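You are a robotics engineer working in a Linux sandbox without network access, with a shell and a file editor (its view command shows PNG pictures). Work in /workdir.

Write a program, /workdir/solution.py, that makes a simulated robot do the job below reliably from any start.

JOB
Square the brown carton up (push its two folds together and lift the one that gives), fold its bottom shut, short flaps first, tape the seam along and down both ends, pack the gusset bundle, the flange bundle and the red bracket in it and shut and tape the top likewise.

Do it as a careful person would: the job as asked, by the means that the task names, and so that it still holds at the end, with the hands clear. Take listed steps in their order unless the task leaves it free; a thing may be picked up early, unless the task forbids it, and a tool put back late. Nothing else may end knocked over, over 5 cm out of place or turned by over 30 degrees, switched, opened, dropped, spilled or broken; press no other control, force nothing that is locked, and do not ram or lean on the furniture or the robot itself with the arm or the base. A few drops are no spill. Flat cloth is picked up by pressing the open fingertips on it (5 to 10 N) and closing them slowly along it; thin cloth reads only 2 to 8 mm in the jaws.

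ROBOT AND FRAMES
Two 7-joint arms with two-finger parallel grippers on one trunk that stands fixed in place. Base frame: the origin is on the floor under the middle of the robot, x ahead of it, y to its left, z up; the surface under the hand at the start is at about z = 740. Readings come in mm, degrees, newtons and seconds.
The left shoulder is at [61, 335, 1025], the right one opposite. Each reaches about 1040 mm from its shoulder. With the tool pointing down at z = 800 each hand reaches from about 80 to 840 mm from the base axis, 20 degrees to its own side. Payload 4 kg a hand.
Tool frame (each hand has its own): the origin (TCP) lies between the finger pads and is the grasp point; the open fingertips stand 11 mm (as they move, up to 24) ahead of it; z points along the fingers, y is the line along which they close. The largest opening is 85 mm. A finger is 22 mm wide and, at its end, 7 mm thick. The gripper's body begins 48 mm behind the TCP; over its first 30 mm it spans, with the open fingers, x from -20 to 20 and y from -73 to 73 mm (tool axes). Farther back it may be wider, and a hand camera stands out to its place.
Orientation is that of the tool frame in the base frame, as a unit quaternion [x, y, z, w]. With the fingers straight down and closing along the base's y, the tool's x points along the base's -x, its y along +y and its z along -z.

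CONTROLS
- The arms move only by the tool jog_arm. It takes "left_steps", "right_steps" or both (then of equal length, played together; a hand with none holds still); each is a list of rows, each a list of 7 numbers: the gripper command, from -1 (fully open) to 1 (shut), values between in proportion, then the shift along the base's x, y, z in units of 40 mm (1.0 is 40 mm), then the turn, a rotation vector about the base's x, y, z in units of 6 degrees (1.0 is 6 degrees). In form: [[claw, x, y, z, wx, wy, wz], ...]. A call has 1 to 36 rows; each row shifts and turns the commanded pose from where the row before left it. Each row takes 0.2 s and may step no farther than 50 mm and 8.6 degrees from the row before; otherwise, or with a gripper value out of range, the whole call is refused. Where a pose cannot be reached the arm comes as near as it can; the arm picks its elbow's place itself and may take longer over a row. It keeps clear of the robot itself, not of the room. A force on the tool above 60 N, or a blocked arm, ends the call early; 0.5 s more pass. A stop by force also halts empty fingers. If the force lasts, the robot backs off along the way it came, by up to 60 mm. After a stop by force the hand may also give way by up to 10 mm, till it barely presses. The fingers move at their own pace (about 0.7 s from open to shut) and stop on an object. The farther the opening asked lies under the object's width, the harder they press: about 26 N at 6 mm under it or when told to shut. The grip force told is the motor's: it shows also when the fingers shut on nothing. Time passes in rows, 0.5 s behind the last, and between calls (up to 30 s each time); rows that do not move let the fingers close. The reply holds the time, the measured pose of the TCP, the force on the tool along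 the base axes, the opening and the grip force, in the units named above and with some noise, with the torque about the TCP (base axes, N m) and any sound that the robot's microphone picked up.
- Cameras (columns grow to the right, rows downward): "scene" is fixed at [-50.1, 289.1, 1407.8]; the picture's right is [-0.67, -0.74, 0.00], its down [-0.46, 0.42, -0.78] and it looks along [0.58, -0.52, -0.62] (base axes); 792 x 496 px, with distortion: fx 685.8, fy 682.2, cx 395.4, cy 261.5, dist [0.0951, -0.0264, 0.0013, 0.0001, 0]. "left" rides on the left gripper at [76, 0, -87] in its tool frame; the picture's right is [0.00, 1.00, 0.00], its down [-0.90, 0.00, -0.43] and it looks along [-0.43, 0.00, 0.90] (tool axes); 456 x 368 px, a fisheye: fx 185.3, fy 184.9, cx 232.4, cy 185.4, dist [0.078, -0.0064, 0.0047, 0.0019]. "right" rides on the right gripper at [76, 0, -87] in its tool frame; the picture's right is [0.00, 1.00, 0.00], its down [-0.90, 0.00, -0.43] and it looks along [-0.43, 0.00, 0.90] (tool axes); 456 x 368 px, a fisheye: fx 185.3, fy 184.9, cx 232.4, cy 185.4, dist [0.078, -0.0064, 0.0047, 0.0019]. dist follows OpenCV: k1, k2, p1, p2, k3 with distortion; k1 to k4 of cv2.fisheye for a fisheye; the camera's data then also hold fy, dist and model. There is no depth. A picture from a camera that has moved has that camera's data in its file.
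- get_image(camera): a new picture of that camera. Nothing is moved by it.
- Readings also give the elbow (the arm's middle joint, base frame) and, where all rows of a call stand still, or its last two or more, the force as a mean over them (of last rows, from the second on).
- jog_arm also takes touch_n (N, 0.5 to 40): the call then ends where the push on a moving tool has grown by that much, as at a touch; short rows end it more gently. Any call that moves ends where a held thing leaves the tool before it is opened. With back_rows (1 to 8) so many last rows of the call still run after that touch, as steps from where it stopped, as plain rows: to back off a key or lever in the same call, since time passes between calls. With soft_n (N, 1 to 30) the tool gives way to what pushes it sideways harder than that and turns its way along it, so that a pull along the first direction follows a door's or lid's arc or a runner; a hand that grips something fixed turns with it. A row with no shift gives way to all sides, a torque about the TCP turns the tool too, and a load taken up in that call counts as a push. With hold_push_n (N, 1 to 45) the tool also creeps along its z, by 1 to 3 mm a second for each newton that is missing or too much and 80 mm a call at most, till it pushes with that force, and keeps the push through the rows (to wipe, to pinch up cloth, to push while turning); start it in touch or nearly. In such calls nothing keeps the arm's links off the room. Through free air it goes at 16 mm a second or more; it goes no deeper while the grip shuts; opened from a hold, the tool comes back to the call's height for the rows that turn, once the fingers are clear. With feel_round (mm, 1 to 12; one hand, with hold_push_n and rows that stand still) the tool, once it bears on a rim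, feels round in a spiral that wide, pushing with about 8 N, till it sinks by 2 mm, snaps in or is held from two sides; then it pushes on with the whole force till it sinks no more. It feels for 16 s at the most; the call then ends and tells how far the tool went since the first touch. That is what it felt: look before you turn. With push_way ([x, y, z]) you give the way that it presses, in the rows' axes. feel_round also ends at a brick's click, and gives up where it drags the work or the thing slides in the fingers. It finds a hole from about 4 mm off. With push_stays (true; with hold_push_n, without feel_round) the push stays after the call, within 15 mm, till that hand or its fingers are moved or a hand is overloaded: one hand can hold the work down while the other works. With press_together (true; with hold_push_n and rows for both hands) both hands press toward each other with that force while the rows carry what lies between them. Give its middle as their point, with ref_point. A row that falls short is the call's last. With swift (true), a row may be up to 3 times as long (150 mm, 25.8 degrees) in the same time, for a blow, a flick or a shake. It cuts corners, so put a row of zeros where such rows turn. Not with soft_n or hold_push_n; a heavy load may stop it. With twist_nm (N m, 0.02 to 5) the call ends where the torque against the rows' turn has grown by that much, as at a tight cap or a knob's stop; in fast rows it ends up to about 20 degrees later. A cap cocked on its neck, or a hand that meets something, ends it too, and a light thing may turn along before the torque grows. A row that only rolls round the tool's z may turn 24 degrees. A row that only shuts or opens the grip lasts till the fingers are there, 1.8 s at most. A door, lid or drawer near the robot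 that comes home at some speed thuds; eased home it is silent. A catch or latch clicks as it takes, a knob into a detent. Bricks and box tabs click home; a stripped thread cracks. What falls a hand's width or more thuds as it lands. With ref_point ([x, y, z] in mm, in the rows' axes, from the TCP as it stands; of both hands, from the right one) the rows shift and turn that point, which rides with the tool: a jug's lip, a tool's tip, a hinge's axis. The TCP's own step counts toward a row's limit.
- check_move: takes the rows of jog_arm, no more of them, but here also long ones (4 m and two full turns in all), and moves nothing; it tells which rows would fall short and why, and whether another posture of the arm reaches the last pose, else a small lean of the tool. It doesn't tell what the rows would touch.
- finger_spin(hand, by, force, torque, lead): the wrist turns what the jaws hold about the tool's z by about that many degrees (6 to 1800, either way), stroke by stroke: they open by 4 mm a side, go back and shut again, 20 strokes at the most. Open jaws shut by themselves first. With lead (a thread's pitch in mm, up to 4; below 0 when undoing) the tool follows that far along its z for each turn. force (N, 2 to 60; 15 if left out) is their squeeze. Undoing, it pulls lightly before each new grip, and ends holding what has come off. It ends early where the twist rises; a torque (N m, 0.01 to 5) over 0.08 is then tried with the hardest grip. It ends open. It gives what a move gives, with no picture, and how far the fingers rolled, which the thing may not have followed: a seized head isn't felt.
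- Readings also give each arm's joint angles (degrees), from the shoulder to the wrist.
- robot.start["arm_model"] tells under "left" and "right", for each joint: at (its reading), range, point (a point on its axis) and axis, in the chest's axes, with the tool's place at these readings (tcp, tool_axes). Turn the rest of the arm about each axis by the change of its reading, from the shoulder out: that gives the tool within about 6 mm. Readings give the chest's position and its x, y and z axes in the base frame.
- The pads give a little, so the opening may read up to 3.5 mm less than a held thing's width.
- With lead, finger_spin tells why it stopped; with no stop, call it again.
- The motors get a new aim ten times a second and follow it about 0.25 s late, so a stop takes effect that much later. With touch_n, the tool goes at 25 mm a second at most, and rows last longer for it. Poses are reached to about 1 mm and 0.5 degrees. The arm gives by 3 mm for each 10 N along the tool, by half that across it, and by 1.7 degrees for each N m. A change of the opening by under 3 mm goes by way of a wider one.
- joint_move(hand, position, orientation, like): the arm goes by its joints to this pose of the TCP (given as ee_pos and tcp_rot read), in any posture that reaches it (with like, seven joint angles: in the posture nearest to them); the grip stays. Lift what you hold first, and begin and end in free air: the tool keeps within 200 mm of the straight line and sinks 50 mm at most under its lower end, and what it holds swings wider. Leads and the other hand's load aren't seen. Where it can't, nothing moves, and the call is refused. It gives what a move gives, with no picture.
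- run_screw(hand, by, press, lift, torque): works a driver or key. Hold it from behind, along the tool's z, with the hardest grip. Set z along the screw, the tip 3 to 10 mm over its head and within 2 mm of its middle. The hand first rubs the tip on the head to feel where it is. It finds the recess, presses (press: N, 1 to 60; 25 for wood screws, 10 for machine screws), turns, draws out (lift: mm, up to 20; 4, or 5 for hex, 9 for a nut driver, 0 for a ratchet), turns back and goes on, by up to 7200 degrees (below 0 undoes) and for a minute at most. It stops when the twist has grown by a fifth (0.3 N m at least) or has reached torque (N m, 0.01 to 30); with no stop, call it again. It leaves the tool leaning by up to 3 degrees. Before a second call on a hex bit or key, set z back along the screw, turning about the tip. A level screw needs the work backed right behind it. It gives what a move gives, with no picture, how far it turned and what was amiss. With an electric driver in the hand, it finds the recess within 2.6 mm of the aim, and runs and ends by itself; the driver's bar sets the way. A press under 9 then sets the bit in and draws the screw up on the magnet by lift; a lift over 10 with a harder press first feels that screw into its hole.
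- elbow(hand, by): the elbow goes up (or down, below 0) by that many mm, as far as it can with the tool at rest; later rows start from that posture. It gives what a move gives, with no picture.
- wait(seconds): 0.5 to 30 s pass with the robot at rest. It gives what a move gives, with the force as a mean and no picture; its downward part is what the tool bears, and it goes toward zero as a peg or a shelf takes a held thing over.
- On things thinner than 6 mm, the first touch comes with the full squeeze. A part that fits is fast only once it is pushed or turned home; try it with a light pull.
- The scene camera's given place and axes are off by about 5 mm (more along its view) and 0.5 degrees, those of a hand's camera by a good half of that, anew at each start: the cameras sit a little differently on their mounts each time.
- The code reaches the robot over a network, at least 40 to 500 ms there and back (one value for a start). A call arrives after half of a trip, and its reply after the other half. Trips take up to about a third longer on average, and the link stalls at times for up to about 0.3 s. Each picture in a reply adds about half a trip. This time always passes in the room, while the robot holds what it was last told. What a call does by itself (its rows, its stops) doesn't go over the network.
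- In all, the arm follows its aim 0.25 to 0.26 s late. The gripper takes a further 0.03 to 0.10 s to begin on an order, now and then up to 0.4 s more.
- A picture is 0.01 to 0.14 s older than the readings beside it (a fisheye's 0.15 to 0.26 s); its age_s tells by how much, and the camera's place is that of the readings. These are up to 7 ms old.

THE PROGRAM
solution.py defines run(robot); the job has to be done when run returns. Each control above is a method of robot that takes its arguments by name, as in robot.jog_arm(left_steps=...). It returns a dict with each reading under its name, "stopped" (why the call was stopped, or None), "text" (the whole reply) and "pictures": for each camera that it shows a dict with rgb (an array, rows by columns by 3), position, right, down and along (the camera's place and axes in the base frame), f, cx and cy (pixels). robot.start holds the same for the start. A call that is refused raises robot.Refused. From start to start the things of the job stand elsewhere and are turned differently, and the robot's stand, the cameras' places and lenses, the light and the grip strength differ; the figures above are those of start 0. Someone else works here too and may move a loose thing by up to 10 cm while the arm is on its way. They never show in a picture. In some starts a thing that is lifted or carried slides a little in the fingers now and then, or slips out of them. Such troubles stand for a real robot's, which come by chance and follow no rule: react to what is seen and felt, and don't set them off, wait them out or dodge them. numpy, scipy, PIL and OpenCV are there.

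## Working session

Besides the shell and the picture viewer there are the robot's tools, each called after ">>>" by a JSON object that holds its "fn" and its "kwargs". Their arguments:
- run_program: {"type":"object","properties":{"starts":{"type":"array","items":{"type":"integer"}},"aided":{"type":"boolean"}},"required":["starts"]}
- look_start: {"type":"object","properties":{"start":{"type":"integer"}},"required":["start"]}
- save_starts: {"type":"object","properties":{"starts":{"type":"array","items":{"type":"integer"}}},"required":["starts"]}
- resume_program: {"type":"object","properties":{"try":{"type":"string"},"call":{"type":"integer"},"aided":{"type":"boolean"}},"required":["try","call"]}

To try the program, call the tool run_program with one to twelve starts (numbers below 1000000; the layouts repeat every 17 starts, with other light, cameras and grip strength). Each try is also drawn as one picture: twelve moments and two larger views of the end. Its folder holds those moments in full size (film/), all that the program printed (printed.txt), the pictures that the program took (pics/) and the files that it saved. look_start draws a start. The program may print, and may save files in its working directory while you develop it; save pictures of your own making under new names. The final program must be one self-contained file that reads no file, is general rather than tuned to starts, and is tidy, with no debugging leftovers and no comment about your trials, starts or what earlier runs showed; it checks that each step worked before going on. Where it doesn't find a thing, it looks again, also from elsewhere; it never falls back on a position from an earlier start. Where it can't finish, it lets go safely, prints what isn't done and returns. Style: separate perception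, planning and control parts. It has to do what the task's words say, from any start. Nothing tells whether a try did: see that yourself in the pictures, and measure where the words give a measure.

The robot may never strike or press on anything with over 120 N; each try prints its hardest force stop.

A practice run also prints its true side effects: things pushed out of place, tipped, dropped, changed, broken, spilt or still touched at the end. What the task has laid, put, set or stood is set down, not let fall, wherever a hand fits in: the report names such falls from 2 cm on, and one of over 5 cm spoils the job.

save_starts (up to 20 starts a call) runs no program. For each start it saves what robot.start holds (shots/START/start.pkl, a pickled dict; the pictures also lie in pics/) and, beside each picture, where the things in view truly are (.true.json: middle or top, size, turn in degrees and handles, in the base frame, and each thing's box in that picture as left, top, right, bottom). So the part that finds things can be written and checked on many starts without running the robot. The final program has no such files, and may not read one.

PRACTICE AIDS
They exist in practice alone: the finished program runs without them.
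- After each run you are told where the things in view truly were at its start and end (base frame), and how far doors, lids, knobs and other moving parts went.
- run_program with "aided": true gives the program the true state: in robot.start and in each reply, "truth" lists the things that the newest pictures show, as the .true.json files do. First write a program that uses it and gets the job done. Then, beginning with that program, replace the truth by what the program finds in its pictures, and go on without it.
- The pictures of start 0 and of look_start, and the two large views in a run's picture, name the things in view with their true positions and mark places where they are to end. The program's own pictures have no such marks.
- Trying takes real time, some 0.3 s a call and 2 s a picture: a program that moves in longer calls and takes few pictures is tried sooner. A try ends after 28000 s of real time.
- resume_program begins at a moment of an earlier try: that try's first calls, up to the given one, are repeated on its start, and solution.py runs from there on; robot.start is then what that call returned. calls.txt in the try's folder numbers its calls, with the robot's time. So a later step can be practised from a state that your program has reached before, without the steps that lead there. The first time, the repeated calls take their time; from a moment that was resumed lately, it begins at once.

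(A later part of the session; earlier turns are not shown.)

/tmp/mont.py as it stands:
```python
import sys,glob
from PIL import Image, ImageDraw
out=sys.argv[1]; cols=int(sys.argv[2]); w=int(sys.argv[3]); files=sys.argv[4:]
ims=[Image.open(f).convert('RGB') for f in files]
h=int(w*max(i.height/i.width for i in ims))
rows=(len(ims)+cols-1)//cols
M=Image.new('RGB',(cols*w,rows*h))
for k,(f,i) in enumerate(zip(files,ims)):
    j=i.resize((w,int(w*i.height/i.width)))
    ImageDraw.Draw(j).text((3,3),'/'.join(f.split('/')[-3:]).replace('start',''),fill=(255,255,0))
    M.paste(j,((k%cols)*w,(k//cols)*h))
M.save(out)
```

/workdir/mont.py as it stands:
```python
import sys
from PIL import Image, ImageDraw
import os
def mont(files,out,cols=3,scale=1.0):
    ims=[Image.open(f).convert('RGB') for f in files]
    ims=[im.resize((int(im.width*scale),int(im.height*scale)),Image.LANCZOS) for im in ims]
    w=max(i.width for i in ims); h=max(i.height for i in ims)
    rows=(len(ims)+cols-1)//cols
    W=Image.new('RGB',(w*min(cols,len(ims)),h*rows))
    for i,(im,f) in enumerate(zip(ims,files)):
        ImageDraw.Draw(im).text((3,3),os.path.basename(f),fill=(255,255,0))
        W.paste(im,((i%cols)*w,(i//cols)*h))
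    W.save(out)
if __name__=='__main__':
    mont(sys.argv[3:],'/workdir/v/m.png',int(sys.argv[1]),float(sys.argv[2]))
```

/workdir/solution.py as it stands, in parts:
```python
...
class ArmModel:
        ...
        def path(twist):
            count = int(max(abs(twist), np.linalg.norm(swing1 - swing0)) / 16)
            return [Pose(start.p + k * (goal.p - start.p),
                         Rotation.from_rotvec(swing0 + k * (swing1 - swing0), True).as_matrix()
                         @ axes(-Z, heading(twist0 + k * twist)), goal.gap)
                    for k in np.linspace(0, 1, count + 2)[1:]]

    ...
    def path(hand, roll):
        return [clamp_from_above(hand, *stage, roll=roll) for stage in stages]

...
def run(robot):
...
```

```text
truly, at the start (base frame, mm): brown carton middle [416.0, -200.0, 742.0], turned -99.0 degrees; gusset bundle middle [538.0, 181.0, 754.0], turned 147.0 degrees; brown carton inside top [374.0, -194.0, 818.0], turned -99.0 degrees; flange bundle middle [485.0, 102.0, 757.0], turned 147.0 degrees; red bracket middle [433.0, 22.0, 763.0], turned 147.0 degrees; green goods tray middle [485.0, 102.0, 745.0], turned 147.0 degrees; brown carton back top flap middle [479.0, -361.0, 751.0], turned to 0.0 degrees (shut 90.0, open 0.0); brown carton front top flap middle [501.0, -213.0, 742.0], turned to 0.0 degrees (shut 90.0, open 0.0); brown carton back wall middle [394.0, -348.0, 751.0], turned to 178.0 degrees (shut 90.0, open 0.0); brown carton left top flap middle [503.0, -178.0, 748.0], turned to 0.0 degrees (shut 90.0, open 0.0); brown carton left wall middle [421.0, -165.0, 748.0], turned to 2.0 degrees (shut 90.0, open 0.0); brown carton right top flap middle [470.0, -395.0, 744.0], turned to -0.0 degrees (shut 90.0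, open 0.0); brown carton right wall middle [388.0, -383.0, 744.0], turned to 2.0 degrees (shut 90.0, open 0.0); brown carton back bottom flap middle [308.0, -335.0, 751.0], turned to 0.0 degrees (shut 90.0, open 0.0); brown carton front bottom flap middle [331.0, -187.0, 742.0], turned to 0.0 degrees (shut 90.0, open 0.0); brown carton left bottom flap middle [340.0, -153.0, 748.0], turned to 0.0 degrees (shut 90.0, open 0.0)
truly, at the end (base frame, mm): brown carton middle [478.0, -278.0, 790.0], turned -141.0 degrees; brown carton right top flap middle [372.0, -266.0, 834.0], turned to 90.0 degrees (shut 90.0, open 0.0); brown carton left top flap middle [486.0, -172.0, 834.0], turned to 90.0 degrees (shut 90.0, open 0.0); brown carton back top flap middle [404.0, -189.0, 838.0], turned to 90.3 degrees (shut 90.0, open 0.0); brown carton front top flap middle [454.0, -249.0, 838.0], turned to 90.3 degrees (shut 90.0, open 0.0); brown carton right wall middle [343.0, -290.0, 790.0], turned to 89.5 degrees (shut 90.0, open 0.0); brown carton left wall middle [516.0, -148.0, 790.0], turned to 89.5 degrees (shut 90.0, open 0.0); brown carton back wall middle [380.0, -160.0, 790.0], turned to 90.5 degrees (shut 90.0, open 0.0); green goods tray middle [485.0, 102.0, 745.0], turned 147.0 degrees; carton leaflet middle [796.0, -260.0, 873.0], turned -89.0 degrees; red tape gun middle [467.0, -568.0, 769.0], turned -24.0 degrees
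truly, parts that move: brown carton back top flap turns from 90 (shut) to 0 (open) degrees: 0 at the start, -0.1 to 90.3 on the way, 90.3 at the end; brown carton front top flap turns from 90 (shut) to 0 (open) degrees: 0 at the start, -3.1 to 90.3 on the way, 90.3 at the end; brown carton back wall turns from 90 (shut) to 0 (open) degrees: 178 at the start, 45 to 178 on the way, 90.5 at the end; brown carton left top flap turns from 90 (shut) to 0 (open) degrees: 0 at the start, 0 to 144.8 on the way, 90 at the end; brown carton left wall turns from 90 (shut) to 0 (open) degrees: 2 at the start, 2 to 135 on the way, 89.5 at the end; brown carton right top flap turns from 90 (shut) to 0 (open) degrees: -0 at the start, -0 to 141.2 on the way, 90 at the end; brown carton right wall turns from 90 (shut) to 0 (open) degrees: 2 at the start, 2 to 135 on the way, 89.5 at the end; brown carton back bottom flap turns from 90 (shut) to 0 (open) degrees: 0 at the start, 0 to 90.7 on the way, 90 at the end
The carton is packed, shut and taped.

start 245: the program ran to its end; ended at 1016 s after 370 calls; force stops 0; side effects: none; picture: runs/089_start245/film.png
truly, at the start (base frame, mm): brown carton middle [493.0, -79.0, 742.0], turned -66.0 degrees; gusset bundle middle [508.0, 214.0, 754.0], turned -106.0 degrees; brown carton inside top [455.0, -97.0, 818.0], turned -66.0 degrees; flange bundle middle [599.0, 189.0, 757.0], turned -106.0 degrees; red bracket middle [691.0, 163.0, 763.0], turned -106.0 degrees; brown carton left bottom flap middle [404.0, -81.0, 748.0], turned to 0.0 degrees (shut 90.0, open 0.0); brown carton front bottom flap middle [415.0, -115.0, 742.0], turned to 0.0 degrees (shut 90.0, open 0.0); brown carton back bottom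 flap middle [477.0, -251.0, 751.0], turned to 0.0 degrees (shut 90.0, open 0.0); brown carton left wall middle [479.0, -47.0, 748.0], turned to 2.0 degrees (shut 90.0, open 0.0); brown carton back wall middle [555.0, -216.0, 751.0], turned to 178.0 degrees (shut 90.0, open 0.0); brown carton left top flap middle [554.0, -13.0, 748.0], turned to 0.0 degrees (shut 90.0, open 0.0); brown carton front top flap middle [572.0, -44.0, 742.0], turned to 0.0 degrees (shut 90.0, open 0.0); green goods tray middle [599.0, 189.0, 745.0], turned -106.0 degrees; brown carton back top flap middle [634.0, -180.0, 751.0], turned to 0.0 degrees (shut 90.0, open 0.0)
truly, at the end (base frame, mm): brown carton middle [475.0, -283.0, 790.0], turned -141.0 degrees; brown carton left top flap middle [484.0, -177.0, 834.0], turned to 90.0 degrees (shut 90.0, open 0.0); brown carton right top flap middle [369.0, -269.0, 834.0], turned to 90.0 degrees (shut 90.0, open 0.0); brown carton back top flap middle [402.0, -193.0, 838.0], turned to 90.3 degrees (shut 90.0, open 0.0); brown carton front top flap middle [451.0, -253.0, 838.0], turned to 90.3 degrees (shut 90.0, open 0.0); brown carton left wall middle [514.0, -153.0, 790.0], turned to 89.7 degrees (shut 90.0, open 0.0); brown carton right wall middle [339.0, -293.0, 790.0], turned to 89.7 degrees (shut 90.0, open 0.0); brown carton back wall middle [378.0, -163.0, 790.0], turned to 90.3 degrees (shut 90.0, open 0.0); red tape gun middle [557.0, -510.0, 769.0], turned 21.0 degrees
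truly, parts that move: brown carton left bottom flap turns from 90 (shut) to 0 (open) degrees: 0 at the start, 0 to 158.3 on the way, 89.7 at the end; brown carton front bottom flap turns from 90 (shut) to 0 (open) degrees: 0 at the start, 0 to 90.8 on the way, 90 at the end; brown carton back bottom flap turns from 90 (shut) to 0 (open) degrees: 0 at the start, 0 to 90.8 on the way, 90 at the end; brown carton left wall turns from 90 (shut) to 0 (open) degrees: 2 at the start, 2 to 135 on the way, 89.7 at the end; brown carton back wall turns from 90 (shut) to 0 (open) degrees: 178 at the start, 45 to 178 on the way, 90.3 at the end; brown carton left top flap turns from 90 (shut) to 0 (open) degrees: 0 at the start, 0 to 143.1 on the way, 90 at the end; brown carton front top flap turns from 90 (shut) to 0 (open) degrees: 0 at the start, -1.4 to 90.4 on the way, 90.3 at the end; brown carton back top flap turns from 90 (shut) to 0 (open) degrees: 0 at the start, -0.2 to 90.3 on the way, 90.3 at the end
The carton is packed, shut and taped.

start 246: the program ran to its end; ended at 1130 s after 405 calls; force stops 0; side effects: none; picture: runs/089_start246/film.png
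truly, at the start (base frame, mm): brown carton middle [501.0, -230.0, 742.0], turned -95.0 degrees; gusset bundle middle [507.0, 219.0, 754.0], turned -172.0 degrees; brown carton inside top [459.0, -226.0, 818.0], turned -95.0 degrees; flange bundle middle [521.0, 125.0, 757.0], turned -172.0 degrees; red bracket middle [534.0, 31.0, 763.0], turned -172.0 degrees; green goods tray middle [521.0, 125.0, 745.0], turned -172.0 degrees; brown carton back bottom flap middle [402.0, -371.0, 751.0], turned to 0.0 degrees (shut 90.0, open 0.0); brown carton back wall middle [488.0, -379.0, 751.0], turned to 178.0 degrees (shut 90.0, open 0.0); brown carton front bottom flap middle [415.0, -222.0, 742.0], turned to 0.0 degrees (shut 90.0, open 0.0); brown carton left bottom flap middle [422.0, -187.0, 748.0], turned to 0.0 degrees (shut 90.0, open 0.0); brown carton left wall middle [504.0, -195.0, 748.0], turned to 2.0 degrees (shut 90.0, open 0.0); brown carton back top flap middle [574.0, -386.0, 751.0], turned to 0.0 degrees (shut 90.0, open 0.0); brown carton front top flap middle [587.0, -237.0, 742.0], turned to 0.0 degrees (shut 90.0, open 0.0); brown carton left top flap middle [586.0, -202.0, 748.0], turned to 0.0 degrees (shut 90.0, open 0.0); red tape gun middle [498.0, -612.0, 769.0], turned 10.0 degrees; carton leaflet middle [806.0, -333.0, 873.0], turned -85.0 degrees
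truly, at the end (base frame, mm): brown carton middle [478.0, -275.0, 790.0], turned -140.0 degrees; brown carton left top flap middle [485.0, -170.0, 834.0], turned to 90.0 degrees (shut 90.0, open 0.0); brown carton right top flap middle [371.0, -263.0, 834.0], turned to 90.0 degrees (shut 90.0, open 0.0); brown carton back top flap middle [402.0, -188.0, 838.0], turned to 90.3 degrees (shut 90.0, open 0.0); brown carton front top flap middle [454.0, -245.0, 838.0], turned to 90.3 degrees (shut 90.0, open 0.0); brown carton left wall middle [514.0, -145.0, 790.0], turned to 88.9 degrees (shut 90.0, open 0.0); brown carton right wall middle [342.0, -288.0, 790.0], turned to 88.9 degrees (shut 90.0, open 0.0); brown carton back wall middle [377.0, -158.0, 790.0], turned to 91.1 degrees (shut 90.0, open 0.0); green goods tray middle [521.0, 125.0, 745.0], turned -172.0 degrees; carton leaflet middle [806.0, -333.0, 873.0], turned -85.0 degrees
truly, parts that move: brown carton back bottom flap turns from 90 (shut) to 0 (open) degrees: 0 at the start, 0 to 90.7 on the way, 90 at the end; brown carton back wall turns from 90 (shut) to 0 (open) degrees: 178 at the start, 45 to 178 on the way, 91.1 at the end; brown carton front bottom flap turns from 90 (shut) to 0 (open) degrees: 0 at the start, 0 to 90.6 on the way, 90 at the end; brown carton left bottom flap turns from 90 (shut) to 0 (open) degrees: 0 at the start, 0 to 158.2 on the way, 89.7 at the end; brown carton left wall turns from 90 (shut) to 0 (open) degrees: 2 at the start, 2 to 135 on the way, 88.9 at the end; brown carton back top flap turns from 90 (shut) to 0 (open) degrees: 0 at the start, -0.1 to 90.3 on the way, 90.3 at the end; brown carton front top flap turns from 90 (shut) to 0 (open) degrees: 0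 at the start, -2.5 to 90.3 on the way, 90.3 at the end; brown carton left top flap turns from 90 (shut) to 0 (open) degrees: 0 at the start, 0 to 141.6 on the way, 90 at the end
Not yet done: turn it over.
The carton is packed, shut and taped.
```

```bash
cd /workdir && md5sum solution.py && ls runs/089_start240/pics | grep png | tail -42 | tr '\n' ' '; echo; python3 /tmp/mont.py /tmp/p240.png 6 320 $(ls runs/089_start240/pics/*.png | awk -F/ '$NF+0>=335' | head -16) runs/089_start240/film/1[01]*; tail -135 runs/089_start240/calls.txt | head -75 | awk '{printf "%s:%s:%s ",$1,$2,substr($4,1,3)}'
```

```text
30d5748a3f6e749f310eaec8a22ddca8  solution.py
270_left.png 272_left.png 275_left.png 282_left.png 291_left.png 292_left.png 296_left.png 297_right.png 307_right.png 310_left.png 311_right.png 321_right.png 324_left.png 325_right.png 336_right.png 341_right.png 347_right.png 349_left.png 358_right.png 366_right.png 373_right.png 378_right.png 381_right.png 383_right.png 385_right.png 389_right.png 395_right.png 397_right.png 405_right.png 417_right.png 427_right.png 436_right.png 446_right.png 448_right.png 459_right.png 462_right.png 472_right.png 481_right.png 484_right.png 494_right.png 503_right.png 506_right.png 
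317:869.0:jog 318:871.5:jog 319:872.9:jog 320:873.0:get 321:874.8:jog 322:876.7:jog 323:878.3:jog 324:881.5:jog 325:884.4:jog 326:887.0:jog 327:887.1:get 328:889.1:jog 329:891.5:joi 330:896.4:jog 331:896.5:get 332:901.5:joi 333:903.5:jog 334:903.7:get 335:909.5:jog 336:909.7:get 337:915.8:jog 338:915.9:get 339:917.9:jog 340:919.4:jog 341:921.6:jog 342:921.7:get 343:923.9:jog 344:927.5:jog 345:929.6:jog 346:932.6:jog 347:934.4:jog 348:934.6:get 349:938.0:jog 350:938.1:get 351:939.9:jog 352:941.8:jog 353:943.4:jog 354:946.6:jog 355:948.7:jog 356:951.4:jog 357:951.5:get 358:953.8:jog 359:958.0:joi 360:965.1:joi 361:966.4:jog 362:968.9:jog 363:970.2:jog 364:971.6:jog 365:973.2:jog 366:975.1:jog 367:982.3:joi 368:985.5:jog 369:985.6:get 370:994.0:jog 371:996.5:jog 372:998.0:jog 373:999.2:jog 374:1001.4:jog 375:1003.2:jog 376:1009.4:joi 377:1012.6:jog 378:1012.8:get 379:1020.9:jog 380:1023.7:jog 381:1025.1:jog 382:1026.4:jog 383:1027.6:jog 384:1030.2:jog 385:1036.1:joi 386:1039.3:jog 387:1039.4:get 388:1047.7:jog 389:1050.1:jog 390:1051.5:jog 391:1052.8:jog 
```

View /tmp/p240.png

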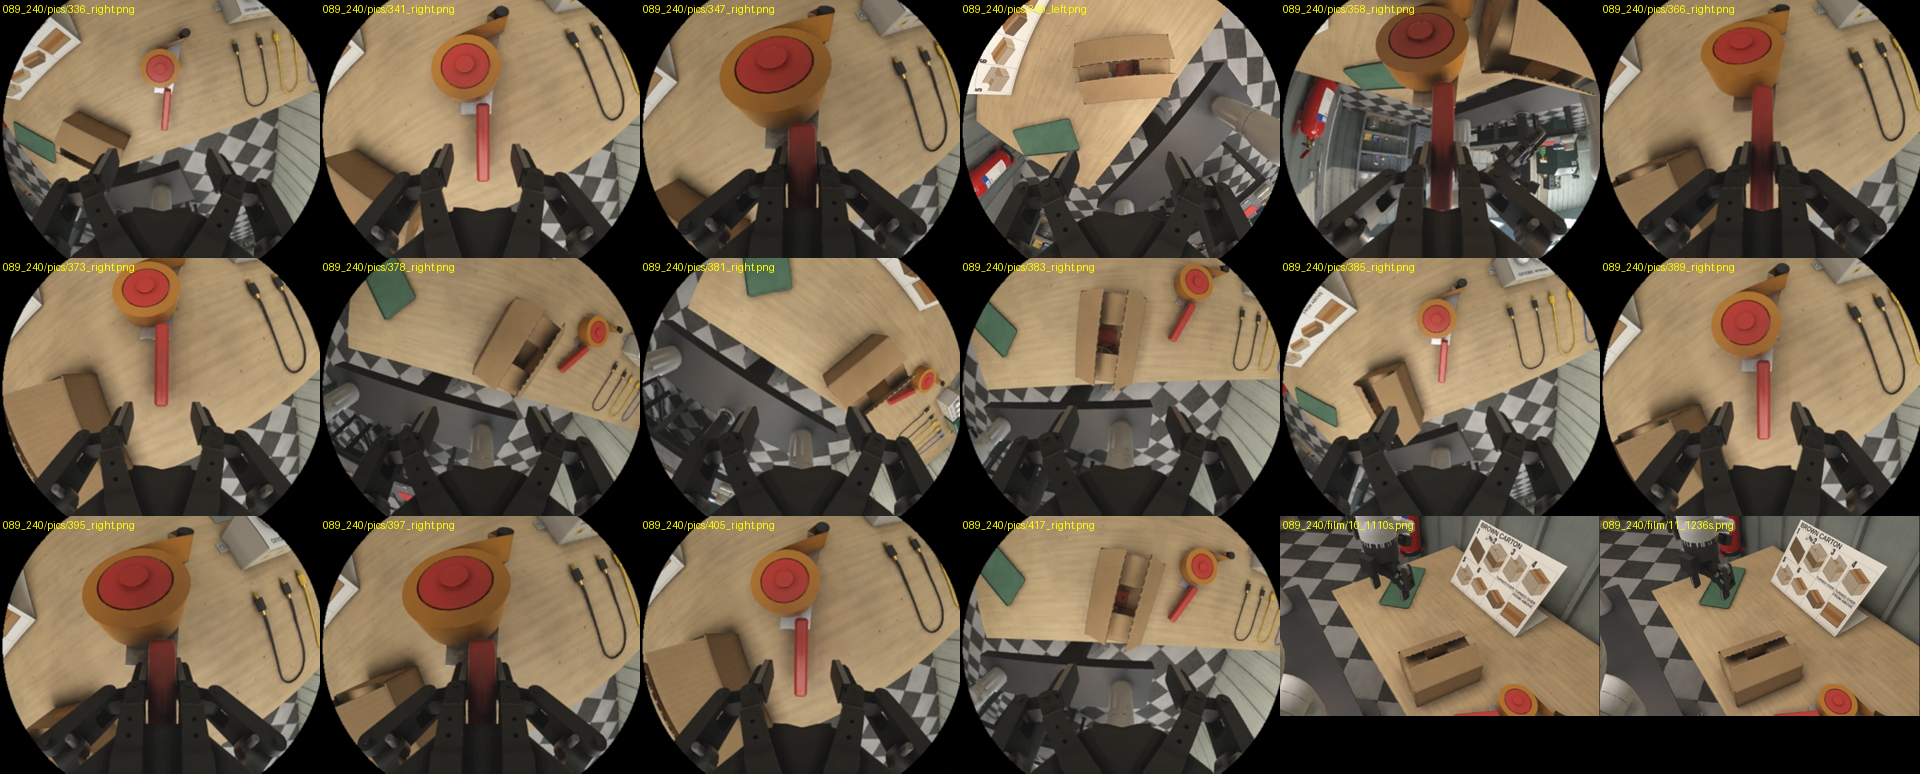

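```bash
cd /workdir && sed -n 205,276p src/g_steps.py; sed -n 317,425p src/g_steps.py
```

```text
        self.hold = None
        self.light_gap = 20.0
        self.taped = set()          # the stances in which a strip has been laid in one piece

    def tape(self):
        self.return_gun()
        self.slide_to(TAPING_SPOT)
        place, lie = self.look_for_gun()
        if lie is not FACE_UP:
            self.gun_home = place
            raise Trouble("the tape gun does not lie face up")
        place = self.take_gun(place, lie)
        try:
            self.bring_gun_to_seam(place)
            self.lay_tape()
            self.bring_gun_from_seam()
        except Trouble:
            self.withdraw()
            raise
        self.put_gun_down()

    def is_taped(self):
        """Look at the seam from above and from both ends; a glare hides tape only in one view."""
        ajar = [Shape(self.shape.stance, 90, SHORT_REST, long) for long in (LONG_REST, 75)]
        shape = self.look_for_carton(shut(self.shape.stance), *ajar)
        if not (shape.shut and shape.stance in self.taped):
            return False
        from_above = tape_contrasts([self.arms.view("right")], self.carton)
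        self.reach_carton(lambda: [both_hands(clamp_from_above, self.carton, 130, 150, FULL_GAP)])
        from_ends = tape_contrasts([self.arms.view(hand) for hand in HANDS], self.carton)
        return np.maximum(from_above, from_ends).min() >= TAPE_CONTRAST

    def return_gun(self):
        """If the gun has fallen, bring it back to where it lay, and right it there."""
        for _ in range(5):
            astray = self.gun_astray()
            if not astray:
                return
            place, lie = astray
            if lie is FACE_UP or not place.agrees(self.gun_home, 90, 35):
                self.fetch_gun(place, lie)
            elif lie is FACE_DOWN:
                self.turn_gun_over(place)
            else:
                self.tip_gun_over(place, lie)
        raise Trouble("the tape gun does not come to lie as it lay")

    def gun_is_back(self):
        return not self.gun_astray()

    def gun_astray(self):
        """The gun's place and lie, unless it lies as it was found."""
        found = self.gun_home and self.look_for_gun()
        return self.gun_home and found

    def look_for_gun(self):
        found = self.search("right", self.gun_near, lambda view, _: find_gun(view), "tape gun")
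        self.note_gun(*found)
        return found

    def note_gun(self, place, lie):
        self.gun_near = place.origin
        if self.gun_home and lie is FACE_UP and place.agrees(self.gun_home, 25, 15):
            self.gun_home = None

    def fetch_gun(self, place, lie):
        place = self.take_gun(place, lie)
        if self.arms.holds("right") and place.agrees(self.gun_home, 250, 70):
            way = skimming(place, gun_hanging(self.gun_home, self.hold), self.hold)
            self.arms.move({"right": way}, speed=150, turn=30)
        self.put_gun_down()

            raise Trouble("the tape gun is no longer where it was seen")
        place = as_if_face_up(*found)
        _, near, on_handle, *lifting = taking_gun(place, slant)
        arms.go({"right": near})
        arms.descend({"right": on_handle})
        self.grip_lightly()
        self.gun_home, self.hold = self.gun_home or place, gun_hold(HELD_SLANT, *ON_HANDLE)
        arms.move({"right": lifting}, speed=60)
        arms.grip("right", 0)
        self.see_hold()
        return place

    def grip_lightly(self):
        gap = self.light_gap
        for _ in range(3):
            self.arms.grip("right", gap)
            if self.arms.squeeze("right") > 7:
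                self.light_gap = gap
                return
            gap -= 0.3 * (9 - self.arms.squeeze("right"))
        self.arms.grip("right", GUN_GAP)
        raise Trouble("the tape gun's handle is not between the fingers")

    def see_hold(self):
        """Look how the gun sits in the hand. Returns whether it is seen there."""
        hold = self.arms.holds("right") and find_hold(self.arms.view("right"))
        self.hold = hold or self.hold
        return bool(hold)

    def put_gun_down(self):
        """Lay the gun where it was taken from, if the hand still has it."""
        arms = self.arms
        if not self.hold:
            return

        def on_tip(share):
            hanging = hand_on_gun(gun_hanging(self.gun_home, self.hold), self.hold)
            pitch = share * max(0.0, slant_of(self.hold) - GRIP_SLANT)
            return hand_on_gun(gun_on_tip(self.gun_home, pitch), self.hold)._replace(R=hanging.R)

        if arms.holds("right") and np.linalg.norm(arms.aim["right"].p - on_tip(1).p) > 45:
            arms.rise("right", height=GUN_FLIGHT_HEIGHT)
            arms.go({"right": arms.model["right"].raised(on_tip(1), GUN_FLIGHT_HEIGHT)}, turn=30)
            arms.go({"right": shifted(on_tip(1), 35 * Z)})
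        if arms.holds("right"):
            self.see_hold()
            arms.go({"right": shifted(on_tip(1), 15 * Z)})
        if arms.holds("right"):
            arms.move({"right": shifted(on_tip(1), -2 * Z)}, speed=30)
            arms.grip("right", self.light_gap)
            arms.move({"right": [on_tip(share) for share in (0.7, 0.4, 0.2, 0.05)]}, speed=50)
        arms.grip("right", GUN_GAP)
        self.hold, self.gun_near = None, arms.emptied_over["right"]
        if arms.aim["right"].p[2] < BENCH + 100:
            arms.move({"right": shifted(arms.aim["right"], -110 * arms.aim["right"].R[:, 2])})
            found = find_gun_again(arms.view("right"), self.gun_home)
            if found:
                self.note_gun(*found)

    def withdraw(self):
        """Take the gun off the carton, and then the left hand that may be pinning it."""
        arms, hold = self.arms, self.hold
        arms.take_aim_from_readings("right")
        aim = arms.aim["right"]
        along, _, up = self.carton.local(aim.p + aim.R @ hold.R.T @ (ROLLER - hold.p))
        away = shifted(aim, np.clip(along / 6, -20, 20) * self.carton.along + 10 * Z)
        arms.move({"right": [away, shifted(away, Z * max(0.0, 110 - up))]}, speed=60)
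        arms.rise("left")

    def hold_shut(self, along):
        """Press both long flaps down with the left hand; that also pins the carton."""
        up = -6
        for _ in range(6):
            self.arms.play({"left": holding_down(self.carton, along, up)}, speed=50)
            push = self.arms.force("left")[2]
            if push > 14:
                return
            up -= np.clip(17 - push, 2, 8)
        raise Trouble("the left hand does not find the carton's top")

    def leave_top(self, along):
        for up, across in ((30, 0), (60, -130)):
            self.arms.go({"left": holding_down(self.carton, along, up, across)}, speed=100)

    def bring_gun_to_seam(self, place):
        arms = self.arms
        self.reach_carton(lambda: [{"left": looking(arms.model["left"], self.carton.origin)}])
        if not self.carton.agrees(at_height(TAPING_SPOT, self.shape.stance), 30, 8):
            raise Trouble("the carton has been moved from where it is to be taped")
        arms.prepare({"left": [holding_down(self.carton, 75, 70, -150),
                               holding_down(self.carton, 75, -20)]})
        way = [hand_for_roll(self.carton, roll, self.hold) for roll in TO_SEAM]
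        if arms.holds("right"):
            arms.move({"right": [*way_to_carton(place, self.carton, self.hold), way[0]]},
                      speed=150, turn=30, rest=0)
        if not arms.holds("right"):
            raise Trouble("the tape gun has slipped out of the hand")
        arms.go({"right": way[0]}, turn=30)
        arms.swing_elbow("right", TAPING_SWIVEL)
        arms.play({"right": way[1:]}, speed=150, turn=30)
        if not self.see_hold() or slant_of(self.hold) < 35:
            raise Trouble("the tape gun does not sit in the fingers as it should")
        arms.go({"right": hand_for_roll(self.carton, TO_SEAM[-1], self.hold)})

    def lay_tape(self):
        arms = self.arms
        arms.go({"left": holding_down(self.carton, 75, 70)})
        self.hold_shut(75)
        arms.wait(1.5)
```

```bash
cd /workdir && cmp solution.py runs/089_start246/solution.py && echo same-as-tested && python3 - <<'E'
import glob,os,subprocess
S=[235,236,237,238,239,241,242,243,244,245,246]
A=[];B=[]
for n in S:
    p=sorted(glob.glob(f'runs/089_start{n}/pics/*.png')); names=[os.path.basename(f) for f in p]
    num=[int(x[:3]) for x in names]
    ll=[i for i in range(1,len(p)) if 'left' in names[i] and 'left' in names[i-1]]
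    packed=[i for i in ll if num[i]==num[i-1]+1][-1]
    pairs=[i for i in range(len(p)-1) if 'left' in names[i] and 'right' in names[i+1] and num[i+1]==num[i]+1]
    b=[i for i in pairs if i<ll[0]][-1]; t=pairs[-1]
    (A if len(A)<36 else B).extend([p[b],p[b+1],p[packed],p[t],p[t+1],glob.glob(f'runs/089_start{n}/film/11_*')[0]])
subprocess.run(['python3','/tmp/mont.py','/tmp/v1.png','6','300']+A)
subprocess.run(['python3','/tmp/mont.py','/tmp/v2.png','6','300']+B)
E
```

```text
same-as-tested
```

View /tmp/v1.png

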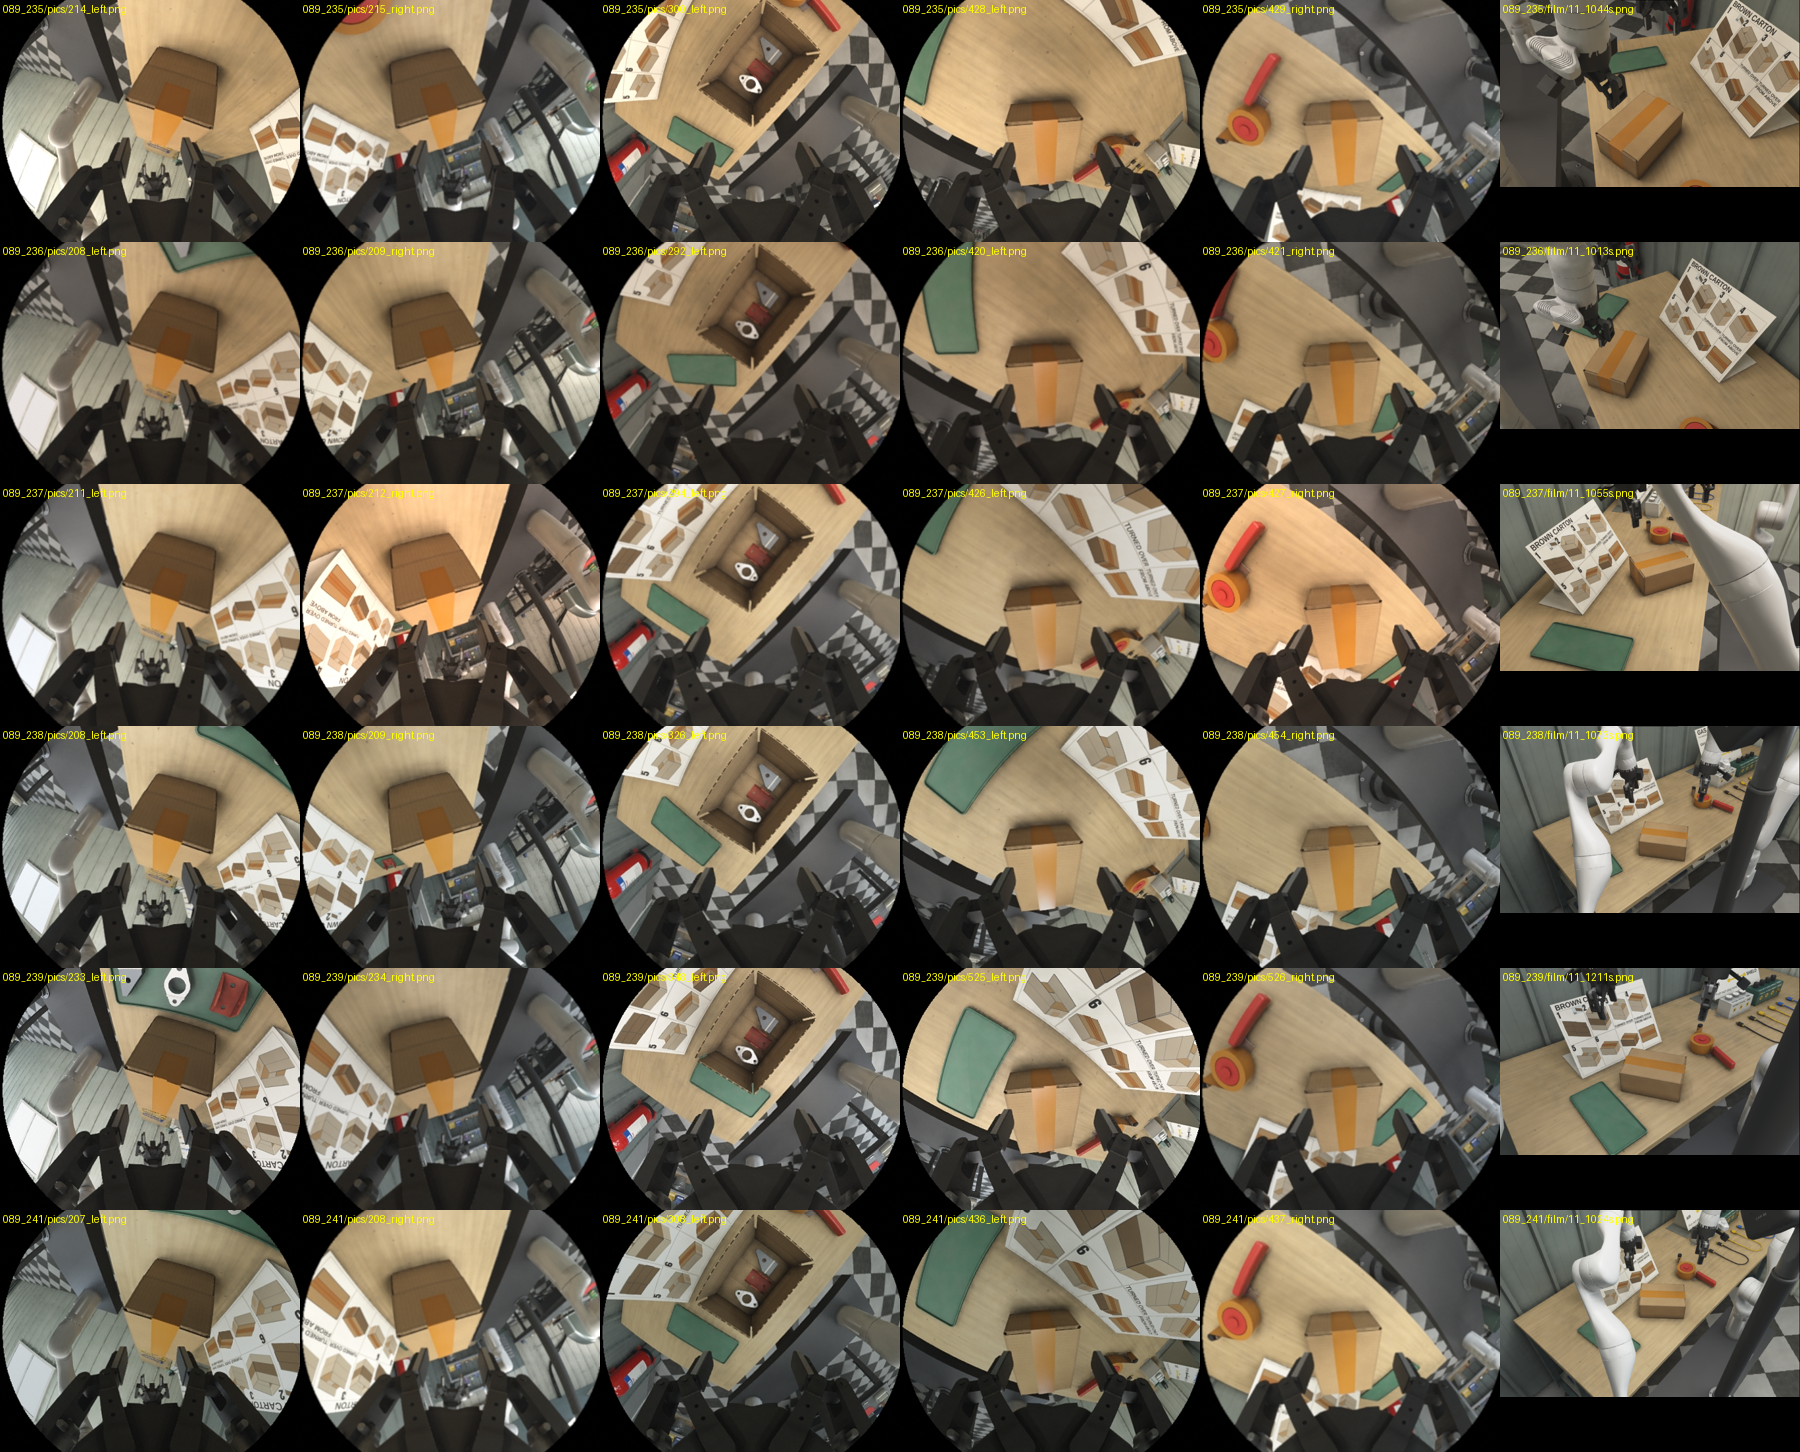

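View /tmp/v2.png

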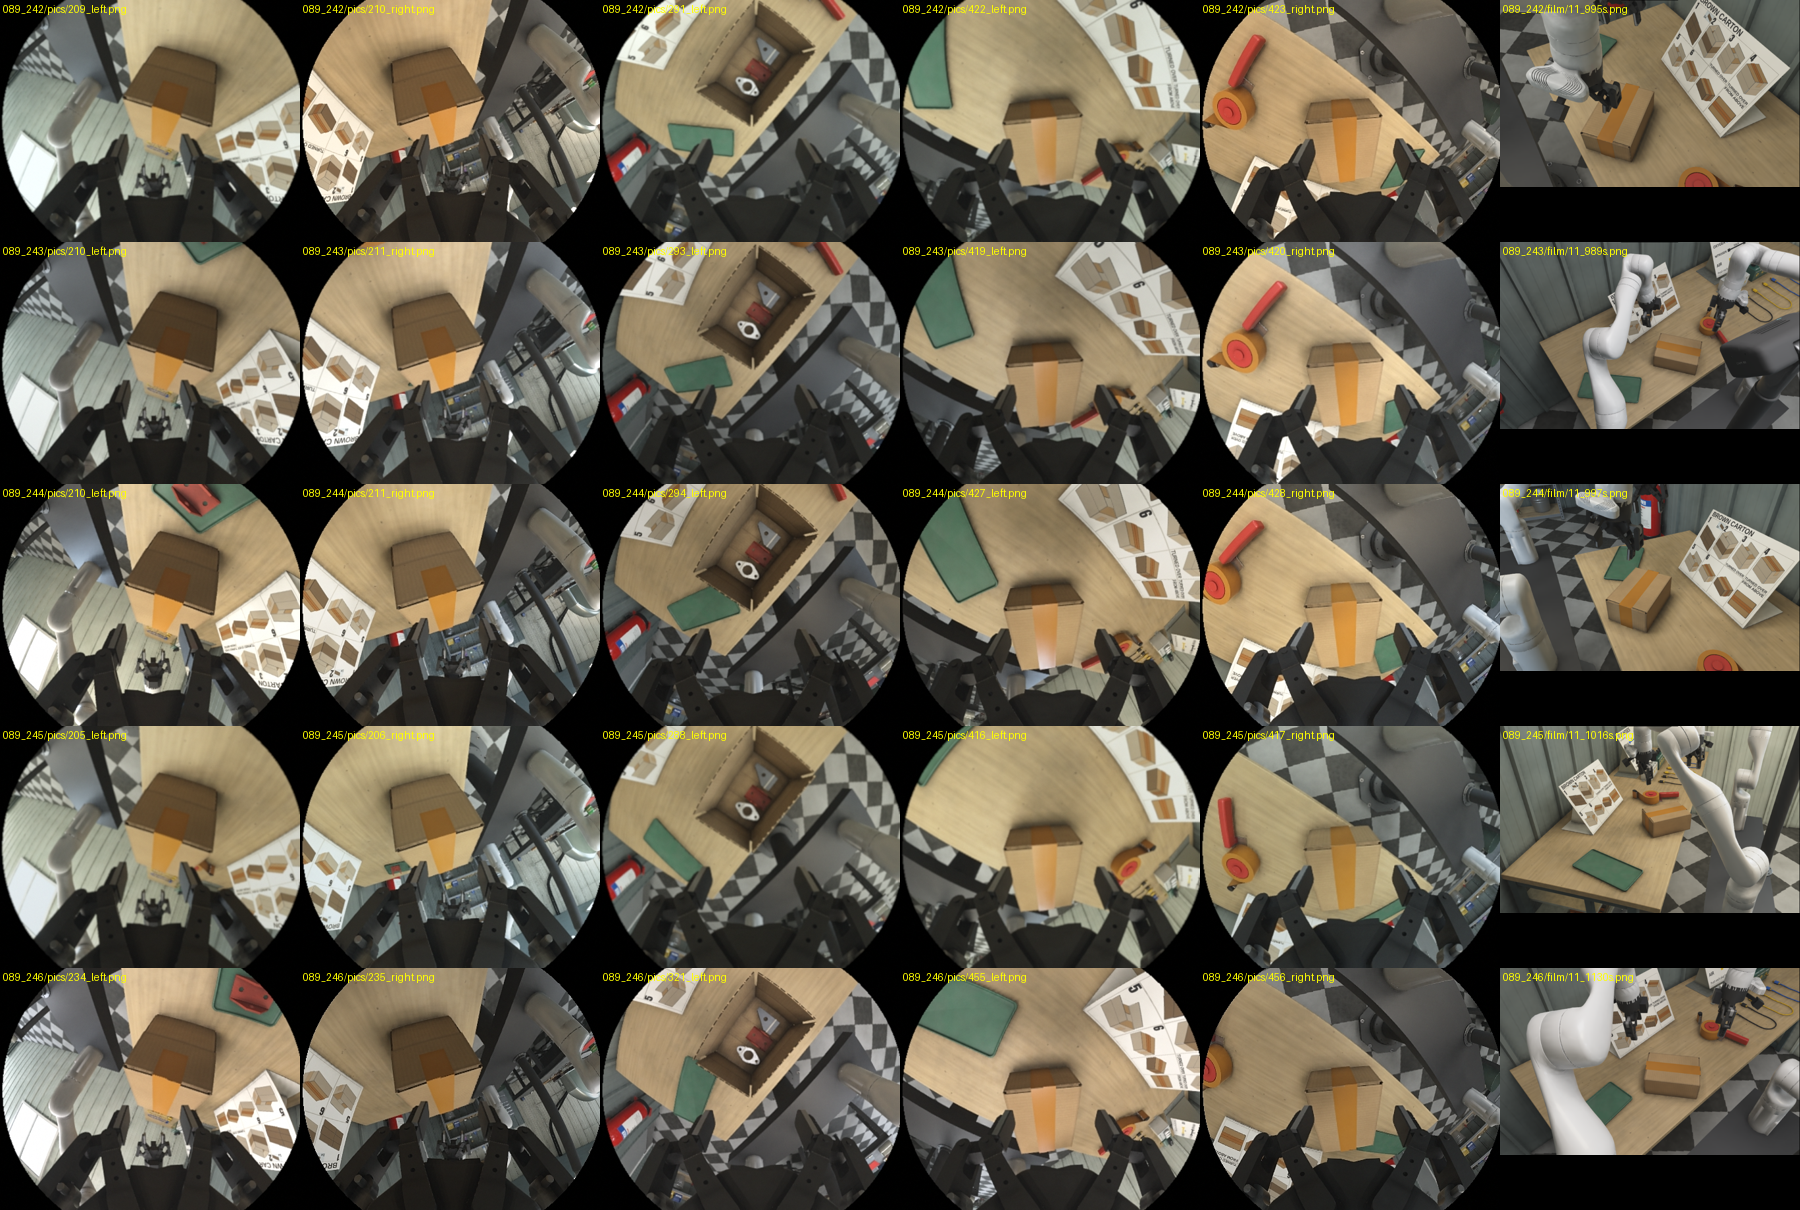

